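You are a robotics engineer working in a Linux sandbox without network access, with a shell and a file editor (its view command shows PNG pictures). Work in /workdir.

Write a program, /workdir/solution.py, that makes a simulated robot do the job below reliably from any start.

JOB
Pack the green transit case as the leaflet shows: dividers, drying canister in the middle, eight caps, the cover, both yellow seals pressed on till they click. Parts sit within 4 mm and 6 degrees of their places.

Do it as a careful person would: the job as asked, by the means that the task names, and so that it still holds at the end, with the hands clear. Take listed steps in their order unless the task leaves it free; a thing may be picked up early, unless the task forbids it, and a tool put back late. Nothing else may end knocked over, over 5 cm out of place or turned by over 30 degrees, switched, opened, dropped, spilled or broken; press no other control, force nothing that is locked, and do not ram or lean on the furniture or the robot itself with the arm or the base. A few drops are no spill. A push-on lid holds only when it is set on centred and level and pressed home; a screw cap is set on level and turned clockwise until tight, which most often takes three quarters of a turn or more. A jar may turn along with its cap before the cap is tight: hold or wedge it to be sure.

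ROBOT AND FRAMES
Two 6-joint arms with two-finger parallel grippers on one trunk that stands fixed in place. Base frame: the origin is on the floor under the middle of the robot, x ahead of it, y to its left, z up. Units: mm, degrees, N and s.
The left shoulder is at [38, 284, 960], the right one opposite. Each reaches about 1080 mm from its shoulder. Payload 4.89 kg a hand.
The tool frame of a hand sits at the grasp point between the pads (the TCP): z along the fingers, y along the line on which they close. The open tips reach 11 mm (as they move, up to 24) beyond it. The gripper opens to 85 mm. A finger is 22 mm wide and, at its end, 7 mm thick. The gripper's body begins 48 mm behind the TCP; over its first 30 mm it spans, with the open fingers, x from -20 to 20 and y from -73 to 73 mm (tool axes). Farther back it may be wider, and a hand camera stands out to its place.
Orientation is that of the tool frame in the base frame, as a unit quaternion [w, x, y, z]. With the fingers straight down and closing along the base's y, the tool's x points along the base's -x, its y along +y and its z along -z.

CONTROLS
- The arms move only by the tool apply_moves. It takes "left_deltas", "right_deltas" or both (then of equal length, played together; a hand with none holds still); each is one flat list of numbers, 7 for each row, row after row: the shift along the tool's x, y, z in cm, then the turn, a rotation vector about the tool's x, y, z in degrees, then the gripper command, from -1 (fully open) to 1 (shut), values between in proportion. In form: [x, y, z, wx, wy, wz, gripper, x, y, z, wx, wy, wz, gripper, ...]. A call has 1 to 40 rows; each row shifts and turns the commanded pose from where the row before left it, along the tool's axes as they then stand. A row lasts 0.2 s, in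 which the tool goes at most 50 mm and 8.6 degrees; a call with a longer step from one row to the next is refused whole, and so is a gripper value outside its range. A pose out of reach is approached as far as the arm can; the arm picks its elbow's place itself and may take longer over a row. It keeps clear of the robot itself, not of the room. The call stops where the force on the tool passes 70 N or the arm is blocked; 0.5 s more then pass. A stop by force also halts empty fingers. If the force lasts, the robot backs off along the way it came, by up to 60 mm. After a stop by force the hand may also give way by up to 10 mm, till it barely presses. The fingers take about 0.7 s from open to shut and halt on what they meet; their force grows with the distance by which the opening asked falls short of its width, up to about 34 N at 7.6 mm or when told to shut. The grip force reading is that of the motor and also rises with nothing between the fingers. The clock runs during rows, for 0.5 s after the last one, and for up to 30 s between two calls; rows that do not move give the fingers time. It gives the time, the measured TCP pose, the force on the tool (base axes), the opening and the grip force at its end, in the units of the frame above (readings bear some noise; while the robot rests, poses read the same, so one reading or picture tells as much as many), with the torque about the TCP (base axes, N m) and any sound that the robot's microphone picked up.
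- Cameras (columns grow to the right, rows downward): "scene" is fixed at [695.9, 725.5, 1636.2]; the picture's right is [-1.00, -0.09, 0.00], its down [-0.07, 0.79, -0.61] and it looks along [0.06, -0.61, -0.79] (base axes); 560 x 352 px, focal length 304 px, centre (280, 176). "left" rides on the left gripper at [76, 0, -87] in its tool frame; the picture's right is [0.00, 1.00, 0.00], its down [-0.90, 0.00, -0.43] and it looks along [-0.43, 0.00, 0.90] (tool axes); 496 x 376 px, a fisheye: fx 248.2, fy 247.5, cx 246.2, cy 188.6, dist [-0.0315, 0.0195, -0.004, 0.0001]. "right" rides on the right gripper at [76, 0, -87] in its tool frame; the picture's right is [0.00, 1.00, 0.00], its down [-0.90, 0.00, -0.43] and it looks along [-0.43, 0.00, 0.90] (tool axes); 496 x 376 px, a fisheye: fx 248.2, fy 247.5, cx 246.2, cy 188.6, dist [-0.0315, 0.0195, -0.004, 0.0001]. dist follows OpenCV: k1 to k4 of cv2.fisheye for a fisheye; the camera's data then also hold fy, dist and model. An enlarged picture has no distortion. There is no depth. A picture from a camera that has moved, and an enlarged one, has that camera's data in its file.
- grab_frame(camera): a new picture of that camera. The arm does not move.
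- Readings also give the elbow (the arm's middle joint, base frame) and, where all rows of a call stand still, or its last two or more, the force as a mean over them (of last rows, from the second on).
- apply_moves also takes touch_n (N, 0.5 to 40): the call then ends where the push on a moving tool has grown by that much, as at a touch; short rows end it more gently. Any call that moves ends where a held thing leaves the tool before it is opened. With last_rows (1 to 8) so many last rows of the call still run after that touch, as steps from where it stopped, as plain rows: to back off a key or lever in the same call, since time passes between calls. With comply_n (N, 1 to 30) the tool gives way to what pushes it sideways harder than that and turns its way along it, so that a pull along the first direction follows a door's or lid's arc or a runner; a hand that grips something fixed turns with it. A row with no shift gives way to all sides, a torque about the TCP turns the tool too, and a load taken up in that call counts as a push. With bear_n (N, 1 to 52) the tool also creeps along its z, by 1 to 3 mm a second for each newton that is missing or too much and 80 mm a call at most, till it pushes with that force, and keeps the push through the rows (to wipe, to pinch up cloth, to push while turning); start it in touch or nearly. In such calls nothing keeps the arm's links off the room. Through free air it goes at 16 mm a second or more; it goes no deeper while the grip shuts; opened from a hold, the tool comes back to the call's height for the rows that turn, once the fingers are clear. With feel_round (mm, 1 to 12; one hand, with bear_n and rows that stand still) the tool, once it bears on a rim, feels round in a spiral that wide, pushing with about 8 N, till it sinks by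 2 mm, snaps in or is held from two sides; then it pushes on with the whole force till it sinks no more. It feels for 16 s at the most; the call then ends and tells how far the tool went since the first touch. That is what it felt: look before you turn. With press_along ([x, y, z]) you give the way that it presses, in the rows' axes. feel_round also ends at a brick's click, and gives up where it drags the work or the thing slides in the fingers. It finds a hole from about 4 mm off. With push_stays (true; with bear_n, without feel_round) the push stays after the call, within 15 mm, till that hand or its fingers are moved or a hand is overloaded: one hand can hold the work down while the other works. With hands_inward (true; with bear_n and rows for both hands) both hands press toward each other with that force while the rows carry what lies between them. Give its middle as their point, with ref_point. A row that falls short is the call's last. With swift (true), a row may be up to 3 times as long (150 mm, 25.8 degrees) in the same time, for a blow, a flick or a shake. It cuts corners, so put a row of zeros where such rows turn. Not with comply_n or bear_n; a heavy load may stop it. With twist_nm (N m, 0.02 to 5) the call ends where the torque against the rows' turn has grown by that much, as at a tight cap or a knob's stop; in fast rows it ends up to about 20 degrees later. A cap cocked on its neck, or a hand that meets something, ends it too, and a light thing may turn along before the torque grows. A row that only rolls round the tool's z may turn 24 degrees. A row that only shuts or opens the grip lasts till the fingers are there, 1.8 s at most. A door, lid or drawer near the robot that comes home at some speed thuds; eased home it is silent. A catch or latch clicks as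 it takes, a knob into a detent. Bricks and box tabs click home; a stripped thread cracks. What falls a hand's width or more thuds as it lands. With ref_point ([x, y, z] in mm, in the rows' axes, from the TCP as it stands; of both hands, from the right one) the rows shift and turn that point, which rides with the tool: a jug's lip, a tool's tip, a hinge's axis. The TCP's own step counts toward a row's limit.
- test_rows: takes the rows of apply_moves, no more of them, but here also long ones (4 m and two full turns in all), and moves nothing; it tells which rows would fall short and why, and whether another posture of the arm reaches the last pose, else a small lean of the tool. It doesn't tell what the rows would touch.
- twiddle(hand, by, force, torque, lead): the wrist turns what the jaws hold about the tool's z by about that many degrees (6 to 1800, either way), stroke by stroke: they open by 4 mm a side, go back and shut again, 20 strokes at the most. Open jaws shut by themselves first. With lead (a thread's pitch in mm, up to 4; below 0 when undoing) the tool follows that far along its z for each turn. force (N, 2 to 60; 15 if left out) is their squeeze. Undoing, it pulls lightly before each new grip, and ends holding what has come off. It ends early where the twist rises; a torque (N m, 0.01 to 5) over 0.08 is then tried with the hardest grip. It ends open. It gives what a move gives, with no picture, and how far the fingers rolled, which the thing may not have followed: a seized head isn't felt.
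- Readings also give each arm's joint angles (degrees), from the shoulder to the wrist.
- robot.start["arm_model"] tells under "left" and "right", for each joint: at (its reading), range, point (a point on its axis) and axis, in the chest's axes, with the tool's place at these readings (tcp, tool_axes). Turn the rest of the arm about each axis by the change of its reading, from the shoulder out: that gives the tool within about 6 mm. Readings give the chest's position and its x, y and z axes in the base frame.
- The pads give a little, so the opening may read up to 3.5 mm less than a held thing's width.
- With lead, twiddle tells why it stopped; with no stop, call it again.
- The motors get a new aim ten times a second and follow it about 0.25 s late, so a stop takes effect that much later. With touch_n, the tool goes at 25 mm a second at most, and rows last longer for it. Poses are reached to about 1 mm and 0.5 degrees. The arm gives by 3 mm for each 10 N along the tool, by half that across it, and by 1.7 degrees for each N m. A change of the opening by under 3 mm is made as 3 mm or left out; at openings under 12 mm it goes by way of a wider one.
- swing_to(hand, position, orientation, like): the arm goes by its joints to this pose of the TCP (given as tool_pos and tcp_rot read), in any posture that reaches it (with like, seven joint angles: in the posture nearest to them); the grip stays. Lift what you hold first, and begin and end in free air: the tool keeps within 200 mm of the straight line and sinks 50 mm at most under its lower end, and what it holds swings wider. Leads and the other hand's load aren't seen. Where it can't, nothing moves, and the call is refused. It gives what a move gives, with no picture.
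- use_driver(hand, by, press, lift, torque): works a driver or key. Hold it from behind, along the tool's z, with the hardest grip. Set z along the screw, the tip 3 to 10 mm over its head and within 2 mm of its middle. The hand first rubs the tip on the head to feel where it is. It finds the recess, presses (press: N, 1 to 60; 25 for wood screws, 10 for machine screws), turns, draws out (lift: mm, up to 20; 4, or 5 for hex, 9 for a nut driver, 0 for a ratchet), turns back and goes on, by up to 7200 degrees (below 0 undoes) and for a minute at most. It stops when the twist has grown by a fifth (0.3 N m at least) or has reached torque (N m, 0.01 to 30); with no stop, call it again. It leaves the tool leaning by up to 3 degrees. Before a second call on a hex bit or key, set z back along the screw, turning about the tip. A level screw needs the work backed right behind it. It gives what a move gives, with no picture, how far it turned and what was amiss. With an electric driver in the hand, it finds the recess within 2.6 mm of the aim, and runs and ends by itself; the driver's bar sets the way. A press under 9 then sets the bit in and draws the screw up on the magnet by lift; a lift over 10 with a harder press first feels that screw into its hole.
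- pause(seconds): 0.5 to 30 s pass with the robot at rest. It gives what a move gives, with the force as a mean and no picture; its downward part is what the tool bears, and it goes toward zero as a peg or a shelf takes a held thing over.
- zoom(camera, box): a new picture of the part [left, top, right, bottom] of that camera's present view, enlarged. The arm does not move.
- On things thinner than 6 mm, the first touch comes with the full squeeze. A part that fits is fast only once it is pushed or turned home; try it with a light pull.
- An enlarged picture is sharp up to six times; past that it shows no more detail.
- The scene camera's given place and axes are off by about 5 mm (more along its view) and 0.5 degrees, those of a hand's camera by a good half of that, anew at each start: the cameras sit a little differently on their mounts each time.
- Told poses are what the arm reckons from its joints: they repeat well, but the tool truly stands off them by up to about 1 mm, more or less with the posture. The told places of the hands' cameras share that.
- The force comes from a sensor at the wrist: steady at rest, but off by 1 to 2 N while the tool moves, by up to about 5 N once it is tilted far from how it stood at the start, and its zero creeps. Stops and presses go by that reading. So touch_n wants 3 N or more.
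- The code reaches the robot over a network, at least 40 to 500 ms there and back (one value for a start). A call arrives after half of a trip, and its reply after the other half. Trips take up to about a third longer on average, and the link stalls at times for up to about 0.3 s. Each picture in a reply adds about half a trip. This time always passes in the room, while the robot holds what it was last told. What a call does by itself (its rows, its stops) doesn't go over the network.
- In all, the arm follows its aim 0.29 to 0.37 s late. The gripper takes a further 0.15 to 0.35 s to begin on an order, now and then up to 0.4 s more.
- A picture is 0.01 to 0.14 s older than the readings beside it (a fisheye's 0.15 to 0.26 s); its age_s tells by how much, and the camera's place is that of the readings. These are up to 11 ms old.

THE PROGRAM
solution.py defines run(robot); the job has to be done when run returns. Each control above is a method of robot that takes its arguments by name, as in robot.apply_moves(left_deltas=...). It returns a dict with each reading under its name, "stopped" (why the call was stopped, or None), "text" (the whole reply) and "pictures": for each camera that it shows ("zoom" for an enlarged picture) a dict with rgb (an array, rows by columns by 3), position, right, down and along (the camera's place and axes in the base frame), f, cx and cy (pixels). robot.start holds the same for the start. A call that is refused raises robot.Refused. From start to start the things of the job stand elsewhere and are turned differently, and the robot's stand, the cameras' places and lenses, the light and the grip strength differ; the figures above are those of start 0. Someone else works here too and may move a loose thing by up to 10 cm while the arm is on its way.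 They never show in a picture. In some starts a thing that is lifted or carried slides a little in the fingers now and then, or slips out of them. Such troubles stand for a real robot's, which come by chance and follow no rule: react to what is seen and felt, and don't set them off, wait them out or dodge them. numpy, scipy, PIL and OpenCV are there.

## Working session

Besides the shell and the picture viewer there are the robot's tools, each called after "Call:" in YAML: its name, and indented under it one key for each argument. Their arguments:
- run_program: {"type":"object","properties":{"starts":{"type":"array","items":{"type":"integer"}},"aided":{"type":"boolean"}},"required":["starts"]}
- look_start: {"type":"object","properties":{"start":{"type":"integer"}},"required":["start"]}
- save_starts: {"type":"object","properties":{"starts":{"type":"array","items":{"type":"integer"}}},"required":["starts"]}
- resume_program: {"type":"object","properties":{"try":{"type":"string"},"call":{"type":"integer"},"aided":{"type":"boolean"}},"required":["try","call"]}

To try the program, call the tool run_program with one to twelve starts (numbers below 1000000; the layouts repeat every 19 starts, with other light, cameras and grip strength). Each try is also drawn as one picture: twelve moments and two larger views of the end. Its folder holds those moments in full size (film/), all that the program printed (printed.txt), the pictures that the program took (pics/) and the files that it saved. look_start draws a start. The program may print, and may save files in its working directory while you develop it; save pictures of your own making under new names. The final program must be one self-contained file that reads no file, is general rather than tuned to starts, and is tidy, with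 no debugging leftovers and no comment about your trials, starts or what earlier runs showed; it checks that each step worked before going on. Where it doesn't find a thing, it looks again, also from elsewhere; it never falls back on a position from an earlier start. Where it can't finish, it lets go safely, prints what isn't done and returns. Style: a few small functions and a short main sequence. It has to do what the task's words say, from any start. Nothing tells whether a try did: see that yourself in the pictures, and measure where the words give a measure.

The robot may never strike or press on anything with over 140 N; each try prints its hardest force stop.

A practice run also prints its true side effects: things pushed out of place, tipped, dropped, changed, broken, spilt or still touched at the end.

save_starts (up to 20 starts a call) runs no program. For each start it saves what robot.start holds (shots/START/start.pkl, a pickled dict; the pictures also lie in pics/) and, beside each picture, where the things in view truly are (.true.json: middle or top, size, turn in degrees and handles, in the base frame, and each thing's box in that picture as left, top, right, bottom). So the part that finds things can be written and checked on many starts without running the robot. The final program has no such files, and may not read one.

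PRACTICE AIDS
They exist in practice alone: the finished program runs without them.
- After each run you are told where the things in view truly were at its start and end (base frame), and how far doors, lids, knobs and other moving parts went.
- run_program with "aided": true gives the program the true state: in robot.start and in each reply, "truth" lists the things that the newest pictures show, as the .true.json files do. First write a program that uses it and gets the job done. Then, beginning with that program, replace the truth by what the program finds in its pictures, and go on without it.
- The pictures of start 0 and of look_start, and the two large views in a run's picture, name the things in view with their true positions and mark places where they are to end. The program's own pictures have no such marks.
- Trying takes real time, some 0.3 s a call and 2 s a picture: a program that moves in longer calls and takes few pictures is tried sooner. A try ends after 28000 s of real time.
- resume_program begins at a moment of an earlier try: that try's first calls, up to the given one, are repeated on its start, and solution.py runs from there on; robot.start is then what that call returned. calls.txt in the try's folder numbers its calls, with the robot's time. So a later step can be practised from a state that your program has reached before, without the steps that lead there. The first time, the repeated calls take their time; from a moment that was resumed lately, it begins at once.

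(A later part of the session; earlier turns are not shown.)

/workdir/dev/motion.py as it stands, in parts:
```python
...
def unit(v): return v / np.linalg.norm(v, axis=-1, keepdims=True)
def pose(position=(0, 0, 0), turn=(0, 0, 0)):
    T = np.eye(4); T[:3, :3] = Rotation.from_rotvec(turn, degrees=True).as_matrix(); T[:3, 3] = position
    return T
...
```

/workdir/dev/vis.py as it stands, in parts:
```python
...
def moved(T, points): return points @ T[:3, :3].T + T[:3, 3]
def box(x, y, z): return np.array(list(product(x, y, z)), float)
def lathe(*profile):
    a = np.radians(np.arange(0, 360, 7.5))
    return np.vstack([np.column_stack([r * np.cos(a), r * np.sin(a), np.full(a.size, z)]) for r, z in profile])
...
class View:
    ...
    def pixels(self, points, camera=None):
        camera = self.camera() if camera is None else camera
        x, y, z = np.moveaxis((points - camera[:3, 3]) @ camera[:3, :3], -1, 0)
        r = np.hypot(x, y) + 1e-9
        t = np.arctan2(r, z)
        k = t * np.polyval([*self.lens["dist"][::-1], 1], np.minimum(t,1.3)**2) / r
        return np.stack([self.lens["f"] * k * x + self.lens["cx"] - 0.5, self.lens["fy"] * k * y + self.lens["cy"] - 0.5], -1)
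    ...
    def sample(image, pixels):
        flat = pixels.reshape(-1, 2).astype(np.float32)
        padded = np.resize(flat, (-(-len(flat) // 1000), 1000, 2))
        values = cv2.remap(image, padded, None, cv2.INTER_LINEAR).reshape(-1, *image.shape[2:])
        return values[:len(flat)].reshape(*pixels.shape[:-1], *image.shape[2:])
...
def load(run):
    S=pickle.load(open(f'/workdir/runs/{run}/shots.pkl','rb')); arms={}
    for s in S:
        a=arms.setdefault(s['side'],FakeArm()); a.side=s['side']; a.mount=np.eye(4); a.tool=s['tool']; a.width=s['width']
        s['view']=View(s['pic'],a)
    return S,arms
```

View /workdir/dev/a.png

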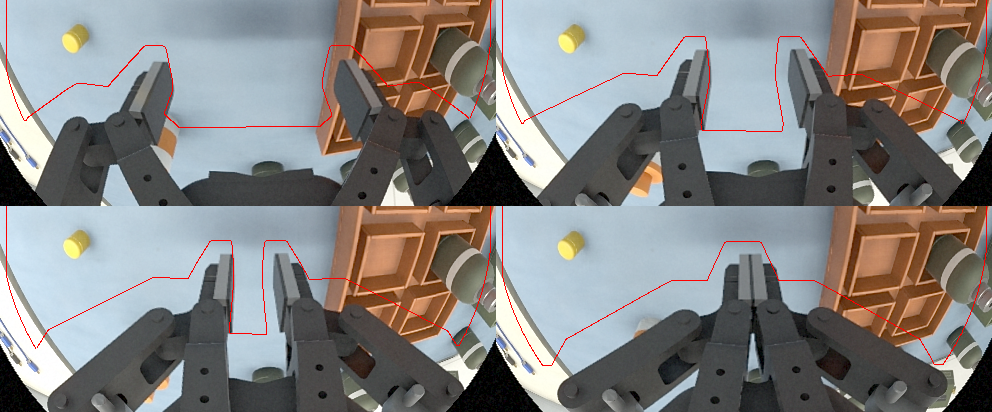

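```bash
cd /workdir/dev; cat > fit.py <<'E'
from vis import *
from scipy.spatial import ConvexHull
from scipy.optimize import least_squares
PALETTE = {
 "bench": [(0,0,1.0),(0,0,.55)],
 "green": [(.1,-.42,.7),(.08,-.55,.33),(.09,-.33,.3),(.12,-.35,.52)],
 "white": [(.19,-.18,1.35),(.19,-.18,.85)],
 "black": [(.17,-.13,.33),(.17,-.13,.15)],
 "orange": [(.7,-.77,1.0),(.8,-.75,.55),(.95,-.9,.3)],
 "brown": [(.46,-.52,.9),(.48,-.55,.5)],
 "yellow": [(.35,-1.05,1.4),(.35,-1.3,.9)],
}
NAMES=list(PALETTE)
def colours(rgb):
    f=np.stack([np.log(rgb[...,0]/rgb[...,1]),np.log(rgb[...,2]/rgb[...,1]),np.log(rgb[...,1])],-1)
    w=np.array([1/.06,1/.08,1/.25],np.float32)
    d=np.stack([np.min([(((f-np.float32([r,b,np.log(g)]))*w)**2).sum(-1) for r,b,g in PALETTE[n]],0) for n in NAMES],-1)
    p=np.exp(-.5*(d-d.min(-1,keepdims=True))); p/=p.sum(-1,keepdims=True)
    return {n:np.ascontiguousarray(p[...,i]) for i,n in enumerate(NAMES)}
class Solid:
    def __init__(self, colour, corners):
        self.colour, self.corners = colour, corners
        self.faces = np.unique(ConvexHull(corners).equations.round(5), axis=0)
    def crossed(self, eye, points, beyond):
        a = self.faces[:, :3] @ eye + self.faces[:, 3] + 0.15
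        b = (points - eye) @ self.faces[:, :3].T
        t = -a / np.where(abs(b) < 1e-9, 1e-9, b)
        first, last = np.where(b < 0, t, 0).max(1), np.where(b >= 0, t, 9).min(1)
        return (first < last) & (first < (9 if beyond else 1))
def outline(solids, place, view, reach):
    camera = np.linalg.inv(place) @ view.camera()
    found = []
    for solid in solids:
        local = moved(np.linalg.inv(camera), solid.corners)
        if local[:, 2].min() < 5: continue
        ring = solid.corners[ConvexHull(local[:, :2] / local[:, 2:]).vertices]
        ring = np.vstack([ring, ring[:1]])
        run = np.r_[0, np.cumsum(np.linalg.norm(np.diff(view.pixels(ring, camera), axis=0), axis=1))]
        at = np.arange(1, run[-1], 2.0)
        points, before, after = (np.column_stack([np.interp(at + d, run, c, period=run[-1]) for c in ring.T]) for d in (0, -1.5, 1.5))
        px, a, b = (view.pixels(p, camera) for p in (points, before, after))
        normal = unit(b - a) @ [[0, -1], [1, 0]]
        keep = np.linalg.norm(a + b - 2 * px, axis=1) < 0.6
        keep &= view.sample(view.clear, px) > 0
        for other in solids:
            if other is not solid:
                keep &= ~other.crossed(camera[:3, 3], points, other.colour == solid.colour)
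        if not keep.any(): continue
        points, px, normal = points[keep], px[keep], normal[keep]
        s = np.arange(-reach - 2, reach + 2.1, 0.5)
        line = px[:, None] + s[:, None] * normal[:, None]
        rgb, own = view.sample(view.rgb, line), view.sample(view.colours[solid.colour], line)
        step = np.linalg.norm(rgb[:, 2:] - rgb[:, :-2], axis=2)
        fits = own[:, :-8] * (1 - own[:, 8:])
        peak = (step[:, 3:-3] >= step[:, 2:-4]) & (step[:, 3:-3] >= step[:, 4:-2])
        score = peak * np.sqrt(step[:, 3:-3]) * fits * np.exp(-0.5 * (s[4:-4] / reach) ** 2)
        best, row = score.argmax(1), np.arange(len(px))
        l, m, r = (step[row, best + k] for k in (2, 3, 4))
        offset = s[best + 4] + 0.25 * (r - l) / (2 * m - l - r + 1e-9)
        good = (score[row, best] > 0.1) & (fits[row, best] > 0.3)
        found.append(np.column_stack([points, px + offset[:, None] * normal, normal, good]))
    return np.vstack(found) if found else np.zeros((0, 8))
def fit(solids, place, views, slack, reaches=(8, 4, 2.5, 2), arm=None, dims=None):
    slack = np.r_[slack, [3, 3, 3, .35, .35, .35] if arm else np.zeros(6)]
    free = np.flatnonzero(slack)
    def unpack(u):
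        v = np.zeros(12); v[free] = u * slack[free]
        return place @ pose(v[:3], v[3:6]), pose(v[6:9], v[9:])
    def misfit(u):
        T, mount = unpack(u)
        return np.concatenate([((v.pixels(moved(T, e[:, :3]), v.told @ (mount if arm else v.arm.mount)) - e[:, 3:5]) * e[:, 5:7]).sum(1) for v, e in zip(views, edges)])
    u = np.zeros(len(free))
    for reach in reaches:
        edges = [outline(solids, unpack(u)[0], v, reach) for v in views]
        total = sum(map(len, edges))
        edges = [e[e[:, 7] > 0] for e in edges]
        for _ in range(5):
            r = misfit(u)
            J = np.column_stack([(misfit(u + 1e-3 * d) - r) / 1e-3 for d in np.eye(len(u))])
            w = 1 / (1 + (r / (0.25 * reach)) ** 2)
            u = u - np.linalg.solve(J.T * w @ J + np.eye(len(u)), J.T @ (w * r) + u)
        if arm: arm.mount = unpack(u)[1]
    r=misfit(u)
    fit.r=r; fit.edges=edges
    return unpack(u)[0], (abs(r) < 1).sum() / max(total, 1), (abs(r)<1).sum()
def draw(view,solids,place,sc=3,reach=2,crop=None):
    e=outline(solids,place,view,reach); im=cv2.resize((255*(view.lens['rgb']/255)**.7).astype(np.uint8),None,fx=sc,fy=sc,interpolation=cv2.INTER_CUBIC)[...,::-1].copy()
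    px=view.pixels(moved(place,e[:,:3]))
    for p,q in zip(px,e):
        cv2.circle(im,tuple(((p+.5)*sc-.5).round().astype(int)),1,(0,255,0) if q[7] and np.linalg.norm(p-q[3:5])<1 else (0,0,255),-1)
    if crop:
        c=((px.min(0)+px.max(0))/2+.5)*sc; im=cv2.getRectSubPix(im,(crop,crop),tuple(c))
    return im
def loadc(run):
    S,arms=load(run)
    for s in S: s['view'].colours=colours(s['view'].rgb)
    return S,arms
def truth(S,name):
    return [pose([*t['centre'][:2],t['foot_top_z'][0]],[0,0,t['yaw']]) for t in S[0]['truth'] if t['name']==name]
def show(T): return np.r_[T[:3,3],Rotation.from_matrix(T[:3,:3]).as_euler('xyz',degrees=True)]
def mkcase(a=70.5,b=70.5,h=52,l=105,w=15,lh=52,lt=3): return [Solid('green',box((-a,a),(-b,b),(0,h)))]+[Solid('green',box((s*69,s*l),(-w,w),(lh-lt,lh))) for s in(-1,1)]
E
cat > t1.py <<'E'
from fit import *
import time
np.set_printoptions(precision=2,suppress=True,linewidth=200)
CASE=mkcase()
for run in ('006_start1','006_start4','006_start13'):
    S,arms=loadc(run); T0=truth(S,'transit case')[0]; print(run,show(T0))
    for side,arm in arms.items():
        V=[s['view'] for s in S if s['side']==side and s['tag']=='case']
        t=time.time(); T,q,n=fit(CASE,T0,V,[5,5,.7,0,0,3],(10,6,3,2,2),arm=arm)
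        print(side,show(T),round(q,2),n,'mount',show(arm.mount),'mad',np.median(abs(fit.r)).round(2),'mean',np.median(fit.r).round(2),round(time.time()-t,1))
        d=np.array([show(np.linalg.inv(T)@fit(CASE,T,[v],[5,5,0,0,0,3],(3,2))[0]) for v in V]); print('   per view sd',d.std(0)[[0,1,5]],abs(d).max(0)[[0,1,5]])
cv2.imwrite('a.png',np.hstack([draw(v,CASE,T,crop=560) for v in V[:3]]))
E
python t1.py
```

```text
006_start1 [ 770.  -30.  740.    0.    0. -102.]
right [ 771.4   -30.53  741.11    0.      0.   -102.34] 0.87 2341 mount [-2.04  2.27  5.46 -0.08 -0.05  0.19] mad 0.37 mean 0.09 0.6
   per view sd [0.17 0.3  0.06] [0.39 0.6  0.12]
left [ 770.57  -30.63  740.22    0.      0.   -101.7 ] 0.9 2515 mount [-0.46 -0.43 -3.59  0.03 -0.15 -0.18] mad 0.33 mean 0.08 0.5
   per view sd [0.06 0.14 0.04] [0.11 0.23 0.09]
006_start4 [892. -47. 740.   0.   0. -88.]
right [892.67 -46.53 740.87   0.     0.   -88.08] 0.85 2328 mount [-0.72  4.11 -1.79  0.02  0.21  0.35] mad 0.35 mean 0.07 0.7
   per view sd [0.15 0.14 0.08] [0.27 0.24 0.2 ]
left [892.44 -47.69 741.07   0.     0.   -87.08] 0.84 2360 mount [-3.13 -1.85 -0.12 -0.03  0.3  -0.37] mad 0.33 mean 0.09 0.4
   per view sd [0.11 0.17 0.07] [0.21 0.36 0.15]
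006_start13 [ 811.   -5.  740.    0.    0. -168.]
right [ 810.7    -4.71  740.92    0.      0.   -167.76] 0.72 1958 mount [ 1.62  0.31  1.54  0.06 -0.19 -0.04] mad 0.33 mean 0.12 0.5
   per view sd [0.18 0.13 0.12] [0.45 0.27 0.29]
left [ 810.2    -4.66  740.97    0.      0.   -167.2 ] 0.82 2237 mount [ 2.96 -2.06 -4.94 -0.25  0.33 -0.51] mad 0.37 mean 0.12 0.5
   per view sd [0.15 0.12 0.12] [0.24 0.21 0.24]
```

View /workdir/dev/a.png

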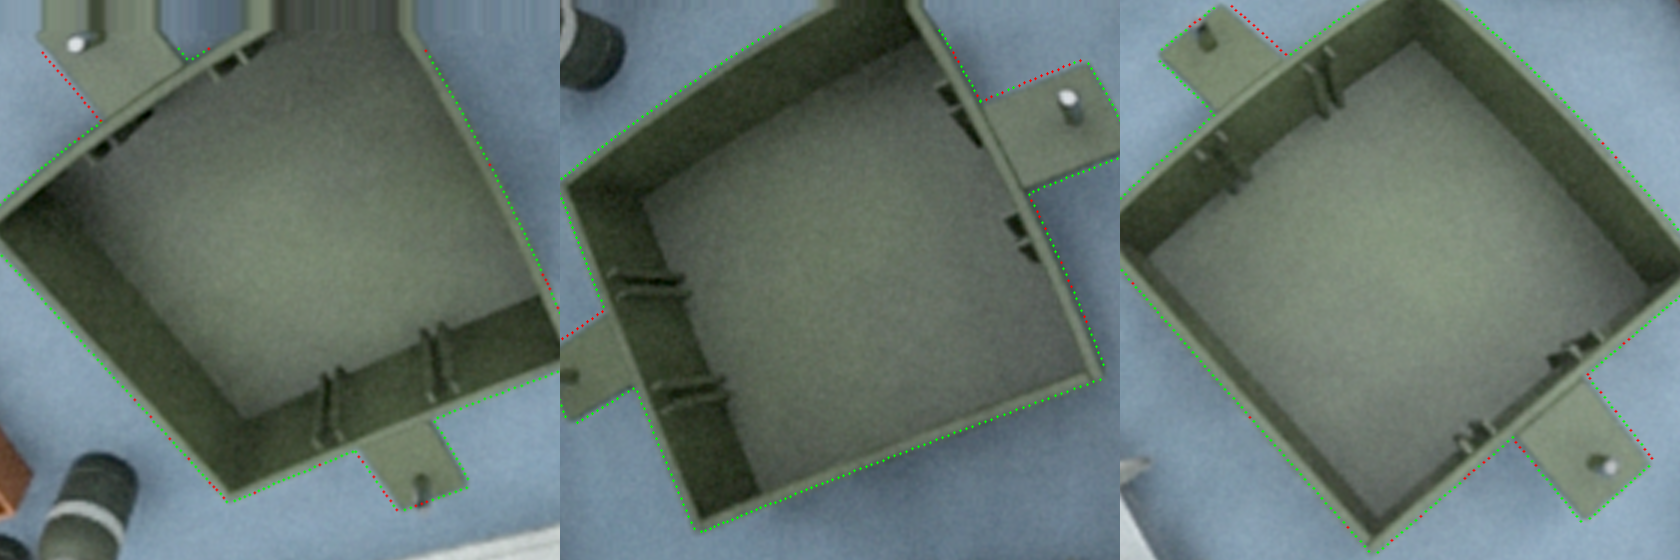

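```bash
cd /workdir/dev; cat > t2.py <<'E'
from fit import *
import time
np.set_printoptions(precision=2,suppress=True,linewidth=200)
data=[]
for run in ('006_start1','006_start4','006_start13'):
    S,arms=loadc(run)
    for side,arm in arms.items(): data.append((S,arm,side))
def dimfit(mk,d0,name,tags,slack,calib,sets=data,it=3,reach=(6,3,2,2)):
    d=np.array(d0,float); poses={}
    for k in range(it):
        rows=[]
        for i,(S,arm,side) in enumerate(sets):
          for j,T0 in enumerate(truth(S,name)):
            V=[s['view'] for s in S if s['side']==side and s['tag'] in tags and np.linalg.norm(s['view'].told[:3,3]-T0[:3,3])<(600 if calib else 380)]
            if len(V)<2: continue
            sol=mk(*d)
            try: T,q,n=fit(sol,poses.get((i,j),T0),V,slack,reach,arm=arm if calib else None)
            except Exception as e: print(e); continue
            if n<40: continue
            poses[i,j]=T
            if k==it-1 and j<2: print(side,show(T)[[0,1,2,5]],show(T0)[[0,1,5]],round(q,2),n,show(arm.mount),np.median(abs(fit.r)).round(2))
            # jacobians by re-deriving outline distance
            def res(sol,T,mount):
                out=[]
                for v,e in zip(V,fit.edges):
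                    if not len(e): continue
                    best=np.full(len(e),1e9); cam=np.linalg.inv(T)@v.told@mount
                    for so in sol:
                        loc=moved(np.linalg.inv(cam),so.corners); ring=so.corners[ConvexHull(loc[:,:2]/loc[:,2:]).vertices]; ring=np.vstack([ring,ring[:1]])
                        m=12 if len(ring)<12 else 1
                        ring=np.column_stack([np.interp(np.arange(0,len(ring)-1+1e-9,1/m),np.arange(len(ring)),c) for c in ring.T])
                        p=v.pixels(ring,cam); a=p[:-1]; t=p[1:]-a; l=np.linalg.norm(t,axis=1)+1e-9; t=t/l[:,None]; nn=t@[[0,-1],[1,0]]
                        dd=e[:,None,3:5]-a; al=(dd*t).sum(2); ds=(dd*nn).sum(2)
                        ok=(al>-.3)&(al<l+.3)&(e[:,5:7]@nn.T>.9); ds=np.where(ok,ds,1e9); ds=ds[np.arange(len(e)),abs(ds).argmin(1)]
                        best=np.where(abs(ds)<abs(best),ds,best)
                    out.append(best)
                return np.concatenate(out)
            r=res(sol,T,arm.mount); Jd=np.column_stack([(res(mk(*(d+.05*e)),T,arm.mount)-r)/.05 for e in np.eye(len(d))])
            sl=np.array(slack,float); Jp=[(res(sol,T@pose(e[:3]*.02,e[3:]*.02),arm.mount)-r)/.02 for e in np.diag(sl) if e.any()]
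            if calib: Jp+=[(res(sol,T,arm.mount@pose(e[:3]*.02,e[3:]*.02))-r)/.02 for e in np.diag([3,3,3,.35,.35,.35])]
            Jp=np.column_stack(Jp); ok=(abs(r)<1.5)&(abs(Jd).max(1)<8)&(abs(Jp).max(1)<60); r,Jd,Jp=r[ok],Jd[ok],Jp[ok]
            P=np.linalg.solve(Jp.T@Jp+np.eye(Jp.shape[1]),Jp.T); rows.append((r-Jp@(P@r),Jd-Jp@(P@Jd)))
        r=np.concatenate([a for a,b in rows]); J=np.vstack([b for a,b in rows]); H=J.T@J+np.eye(len(d))*3
        d=d-np.linalg.solve(H,J.T@r); print(name,d,'sd',np.sqrt(np.diag(np.linalg.inv(H)))*.4)
    return d,poses
if __name__=='__main__':
    d,_=dimfit(mkcase,[70.5,70.5,52,105,15,52,3],'transit case',('case','survey','near'),[5,5,.1,0,0,3],True,it=4)
    def mkcover(a,h,l,w,lt,hx,hy,hz): return [Solid('green',box((-a,a),(-a,a),(0,h)))]+[Solid('green',box((s*69,s*l),(-w,w),(0,lt))) for s in(-1,1)]+[Solid('black',box((-hx,hx),(-hy,hy),(h,hz)))]
    dimfit(mkcover,[70.5,40,105,15,3,35,8,60],'transit case cover',('cover','rack','survey'),[5,5,0,0,0,3],False,reach=(8,4,3,2))
    def mkcap(r,rb,b0,b1,d0,r1,z1,r2,z2,rn,zt): return [Solid('green',lathe((r-.7,0),(r,.7),(r,b0))),Solid('white',lathe((rb,b0),(rb,b1))),Solid('green',lathe((r,b1),(r,d0),(r1,z1),(r2,59),(10,z2))),Solid('white',lathe((rn,z2),(rn,zt-1),(rn-1,zt)))]
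    dimfit(mkcap,[18,18.3,36,43,47,16.6,54,13.5,62,7.2,78],'white-banded cap',('case','near'),[5,5,0,0,0,0],False,it=2)
    def mkcan(r,a,b,c,s,rn): return [Solid('white',lathe((r,0),(r,a))),Solid('orange',lathe((r,a),(r,b))),Solid('white',lathe((r,b),(r,c))),Solid('orange',lathe((r,c),(r,s))),Solid('orange',lathe((rn,s),(rn,76)))]
    dimfit(mkcan,[18,16,38,52,58,9],'drying canister',('case','near'),[5,5,0,0,0,0],False,it=2)
    dimfit(lambda r,h:[Solid('yellow',lathe((r,0),(r,h-2),(r-2,h)))],[8.5,18],'yellow seal',('case','near'),[5,5,0,0,0,0],False,it=2)
    pickle.dump([(side,arm.mount) for S,arm,side in data],open('mounts.pkl','wb'))
E
time python t2.py
```

```text
transit case [ 69.97  70.01  52.23 104.78  14.17  51.72   3.31] sd [0.01 0.01 0.04 0.03 0.01 0.05 0.07]
transit case [ 69.88  69.92  52.2  104.6   13.92  51.91   3.66] sd [0.01 0.01 0.04 0.03 0.01 0.05 0.07]
transit case [ 69.87  69.91  52.14 104.53  13.82  52.02   3.89] sd [0.01 0.01 0.04 0.03 0.01 0.05 0.07]
right [ 771.68  -30.41  740.23 -101.95] [ 770.  -30. -102.] 0.88 2878 [-2.36  1.29  7.78 -0.05  0.16 -0.05] 0.32
left [ 770.63  -30.61  740.01 -101.97] [ 770.  -30. -102.] 0.91 2700 [-0.39 -1.25 -1.82  0.03 -0.26 -0.  ] 0.28
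right [892.88 -46.51 740.13 -87.71] [892. -47. -88.] 0.86 2959 [-0.4   2.32 -0.15 -0.19  0.29  0.06] 0.36
left [892.79 -47.71 740.26 -87.59] [892. -47. -88.] 0.87 2566 [-2.61 -2.77  2.18  0.01 -0.02  0.05] 0.32
right [ 810.86   -4.6   740.35 -167.6 ] [ 811.   -5. -168.] 0.77 2553 [ 1.71 -1.79  3.   -0.21 -0.11 -0.25] 0.29
left [ 810.52   -4.6   740.23 -167.74] [ 811.   -5. -168.] 0.87 2541 [ 3.38 -3.07 -2.75 -0.24  0.01 -0.03] 0.33
transit case [ 69.87  69.91  52.11 104.52  13.8   52.02   3.88] sd [0.01 0.01 0.04 0.03 0.01 0.05 0.07]
transit case cover [ 70.09  38.06 104.73  14.33   2.45  34.78   7.84  58.55] sd [0.03 0.1  0.06 0.04 0.12 0.07 0.02 0.09]
transit case cover [ 70.09  36.36 104.74  14.26   2.4   34.56   7.76  58.4 ] sd [0.02 0.07 0.06 0.03 0.11 0.05 0.02 0.08]
left [866.   385.64 740.    57.34] [866. 386.  57.] 0.88 658 [-0.39 -1.25 -1.82  0.03 -0.26 -0.  ] 0.19
left [ 944.74  406.32  740.   -176.76] [ 944.  407. -177.] 0.92 672 [-2.61 -2.77  2.18  0.01 -0.02  0.05] 0.28
left [794.05 333.74 740.     2.92] [794. 333.   3.] 0.89 1228 [ 3.38 -3.07 -2.75 -0.24  0.01 -0.03] 0.32
transit case cover [ 70.1   36.16 104.78  14.23   2.3   34.51   7.75  58.39] sd [0.02 0.07 0.06 0.03 0.11 0.05 0.02 0.08]
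white-banded cap [18.   18.55 34.99 42.94 47.98 17.08 53.69 13.94 61.69  7.17 77.21] sd [0.01 0.01 0.03 0.05 0.06 0.03 0.07 0.05 0.17 0.02 0.03]
right [ 666.15 -208.48  746.    -90.  ] [ 665. -208.  -90.] 0.42 291 [-2.36  1.29  7.78 -0.05  0.16 -0.05] 0.49
right [ 607.17 -185.83  740.    -77.  ] [ 606. -186.  -77.] 0.51 323 [-2.36  1.29  7.78 -0.05  0.16 -0.05] 0.5
left [ 666.4  -207.37  746.    -90.  ] [ 665. -208.  -90.] 0.5 256 [-0.39 -1.25 -1.82  0.03 -0.26 -0.  ] 0.35
left [ 607.58 -184.61  740.    -77.  ] [ 606. -186.  -77.] 0.5 218 [-0.39 -1.25 -1.82  0.03 -0.26 -0.  ] 0.2
right [ 751.12 -125.39  740.     53.  ] [ 750. -126.   53.] 0.48 436 [-0.4   2.32 -0.15 -0.19  0.29  0.06] 0.43
right [ 757.09 -417.5   740.    134.  ] [ 757. -418.  134.] 0.54 66 [-0.4   2.32 -0.15 -0.19  0.29  0.06] 0.21
left [ 751.56 -126.35  740.     53.  ] [ 750. -126.   53.] 0.55 258 [-2.61 -2.77  2.18  0.01 -0.02  0.05] 0.24
right [651.81 -77.51 740.    60.  ] [651. -78.  60.] 0.47 396 [ 1.71 -1.79  3.   -0.21 -0.11 -0.25] 0.42
right [ 607.9  -206.86  740.    110.  ] [ 608. -208.  110.] 0.46 187 [ 1.71 -1.79  3.   -0.21 -0.11 -0.25] 0.55
left [651.44 -77.01 740.    60.  ] [651. -78.  60.] 0.48 197 [ 3.38 -3.07 -2.75 -0.24  0.01 -0.03] 0.21
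white-banded cap [18.02 18.79 34.71 42.59 48.72 17.22 53.31 13.87 61.62  7.1  76.78] sd [0.01 0.01 0.03 0.09 0.11 0.03 0.07 0.04 0.22 0.02 0.03]
drying canister [17.91 14.91 36.98 52.45 56.54  8.15] sd [0.02 0.09 0.16 0.14 0.1  0.06]
right [ 670.17 -408.62  740.   -165.  ] [ 669. -409. -165.] 0.7 264 [-2.36  1.29  7.78 -0.05  0.16 -0.05] 0.49
right [ 859.79 -490.04  740.      7.  ] [ 859. -491.    7.] 0.75 182 [-0.4   2.32 -0.15 -0.19  0.29  0.06] 0.28
right [ 661.21 -429.52  740.     26.  ] [ 661. -430.   26.] 0.59 182 [ 1.71 -1.79  3.   -0.21 -0.11 -0.25] 0.27
drying canister [17.91 14.6  36.25 52.48 55.91  7.76] sd [0.02 0.09 0.14 0.15 0.09 0.05]
yellow seal [ 8.08 17.91] sd [0.03 0.12]
right [ 831.99 -401.92  740.      4.  ] [ 832. -402.    4.] 0.96 50 [-2.36  1.29  7.78 -0.05  0.16 -0.05] 0.12
right [748.02 -45.73 740.   115.  ] [747. -46. 115.] 0.85 192 [-0.4   2.32 -0.15 -0.19  0.29  0.06] 0.3
left [748.59 -47.19 740.   115.  ] [747. -46. 115.] 0.81 152 [-2.61 -2.77  2.18  0.01 -0.02  0.05] 0.23
right [ 753.67 -433.23  740.    167.  ] [ 753. -434.  167.] 0.86 50 [ 1.71 -1.79  3.   -0.21 -0.11 -0.25] 0.15
yellow seal [ 7.99 18.02] sd [0.03 0.12]
real	1m26.266s
user	1m25.205s
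sys	0m1.572s
```

```bash
cd /workdir/dev
cat > t3.py <<'E'
from fit import *
np.set_printoptions(precision=2,suppress=True,linewidth=200)
M=pickle.load(open('mounts.pkl','rb'))
CAP=[Solid('green',lathe((17.3,0),(18,.7),(18,35))),Solid('white',lathe((18.3,35),(18.3,42.5))),Solid('green',lathe((18,42.5),(18,48),(17.1,53.5),(13.9,59),(10,61.8))),Solid('white',lathe((7.1,62),(7.1,76.5),(6.2,77.5)))]
CAN=[Solid('white',lathe((18,0),(18,15))),Solid('orange',lathe((18,15),(18,37))),Solid('white',lathe((18,37),(18,52.5))),Solid('orange',lathe((18,52.5),(18,57))),Solid('orange',lathe((8.8,57),(8.8,76)))]
SEAL=[Solid('yellow',lathe((8.1,0),(8.1,16),(6,18)))]
DIV=lambda c:[Solid(c,box((-65.5,65.5),(-1.5,1.5),(0,46)))]
ims=[]
for k,run in enumerate(('006_start1','006_start4','006_start13')):
    S,arms=loadc(run)
    for side,m in M[2*k:2*k+2]: arms[side].mount=m
    near=[s['view'] for s in S if s['tag']=='near']
    if k<2:
      for v,sol,T in zip(near,(CAP,CAP,CAN,SEAL),truth(S,'white-banded cap')[:2]+truth(S,'drying canister')+truth(S,'yellow seal')):
        try:
            T1,q,n=fit(sol,T,[v],[5,5,0,0,0,0]); T2,q2,n=fit(sol,T1,[v],[3,3,3,4,4,0],(3,2,2)); print(show(np.linalg.inv(T)@T1)[:2],round(q,2),n,show(np.linalg.inv(T1)@T2),round(q2,2))
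            ims.append(draw(v,sol,T1,4,crop=410))
        except Exception as e: print(e); ims.append(np.zeros((410,410,3),np.uint8))
    V=[s['view'] for s in S if s['tag']=='rack']
    for c in('brown','white'):
        for T in truth(S,c+' divider'):
            out=[fit(DIV(c),T,vs,[3,3,0,0,0,1],(4,3,2)) for vs in ([V[0]],[V[1]],[V[2]],V)]
            print(c,*[str(show(np.linalg.inv(T)@o[0])[[0,1,5]])+' %.2f'%o[1] for o in out])
        if k==0:
            for v in V[:2]: ims.append(draw(v,DIV(c),out[-1][0],2,crop=410))
cv2.imwrite('a.png',np.vstack([np.hstack(ims[i:i+4]) for i in range(0,12,4)]))
E
python t3.py
```

```text
[0.72 0.76] 0.51 69 [ 0.02 -0.18  2.04  0.95  0.13  0.  ] 0.53
[0.15 0.5 ] 0.6 80 [-0.03  0.17  0.74  0.76  0.03  0.  ] 0.63
[-0.98  0.44] 0.67 102 [-0.98  0.36 -1.64  0.19  0.94  0.  ] 0.77
[-0.02  0.03] 1.0 32 [-0.05  0.16  0.13  0.95  0.02  0.  ] 1.0
brown [0.08 0.61 0.01] 0.94 [ 0.42  0.31 -0.03] 0.96 [ 0.99  0.39 -0.04] 0.92 [ 0.79  0.44 -0.03] 0.93
brown [ 1.01 -0.17  0.04] 0.93 [-0.39 -0.33 -0.02] 0.89 [-1.22 -0.26 -0.1 ] 0.92 [ 1.82 -0.26 -0.01] 0.91
white [ 0.17 -0.34  0.08] 0.35 [ 0.35 -0.37 -0.06] 0.34 [ 0.44 -0.27  0.09] 0.34 [ 0.29 -0.33  0.02] 0.34
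white [0.26 0.14 0.07] 0.68 [ 0.3   0.17 -0.08] 0.67 [0.44 0.22 0.03] 0.67 [0.3  0.17 0.  ] 0.67
[0.07 0.42] 0.59 74 [-0.02 -0.43  2.13 -1.32 -1.03  0.01] 0.61
[ 0.45 -0.27] 0.55 66 [ 0.61 -0.72  1.7  -1.53  0.06 -0.  ] 0.55
[0.81 0.73] 0.63 96 [ 1.12 -0.36 -1.75 -0.26 -0.91  0.  ] 0.75
[-0.07 -0.54] 0.94 29 [ 0.04  0.07  0.05  0.19 -0.27 -0.  ] 0.94
brown [0.45 1.76 0.24] 0.95 [-0.33  1.51  0.15] 0.93 [0.42 1.51 0.19] 0.95 [0.56 1.6  0.2 ] 0.94
brown [0.33 1.04 0.18] 0.92 [0.28 0.85 0.27] 0.93 [1.27 0.89 0.14] 0.93 [0.77 0.92 0.21] 0.93
white [0.29 0.85 0.27] 0.34 [0.35 0.99 0.14] 0.35 [0.31 0.89 0.19] 0.34 [0.27 0.91 0.2 ] 0.34
white [0.22 0.43 0.21] 0.66 [0.18 0.49 0.16] 0.66 [0.5  0.5  0.28] 0.64 [0.24 0.47 0.22] 0.66
brown [ 0.08 -0.17 -0.05] 0.94 [-0.89 -0.41 -0.07] 0.94 [-0.42 -0.59 -0.16] 0.92 [-0.57 -0.39 -0.05] 0.94
brown [-0.18 -0.88 -0.08] 0.91 [ 0.88 -1.09 -0.21] 0.89 [ 0.58 -1.16 -0.17] 0.87 [ 0.85 -1.05 -0.15] 0.90
white [-0.29 -1.04 -0.04] 0.33 [-0.32 -1.12 -0.09] 0.34 [-0.46 -1.2  -0.11] 0.32 [-0.36 -1.12 -0.09] 0.33
white [ 0.03 -1.33  0.12] 0.66 [-0.59 -1.37 -0.25] 0.68 [-0.63 -1.55 -0.04] 0.67 [-0.41 -1.44 -0.06] 0.67
```

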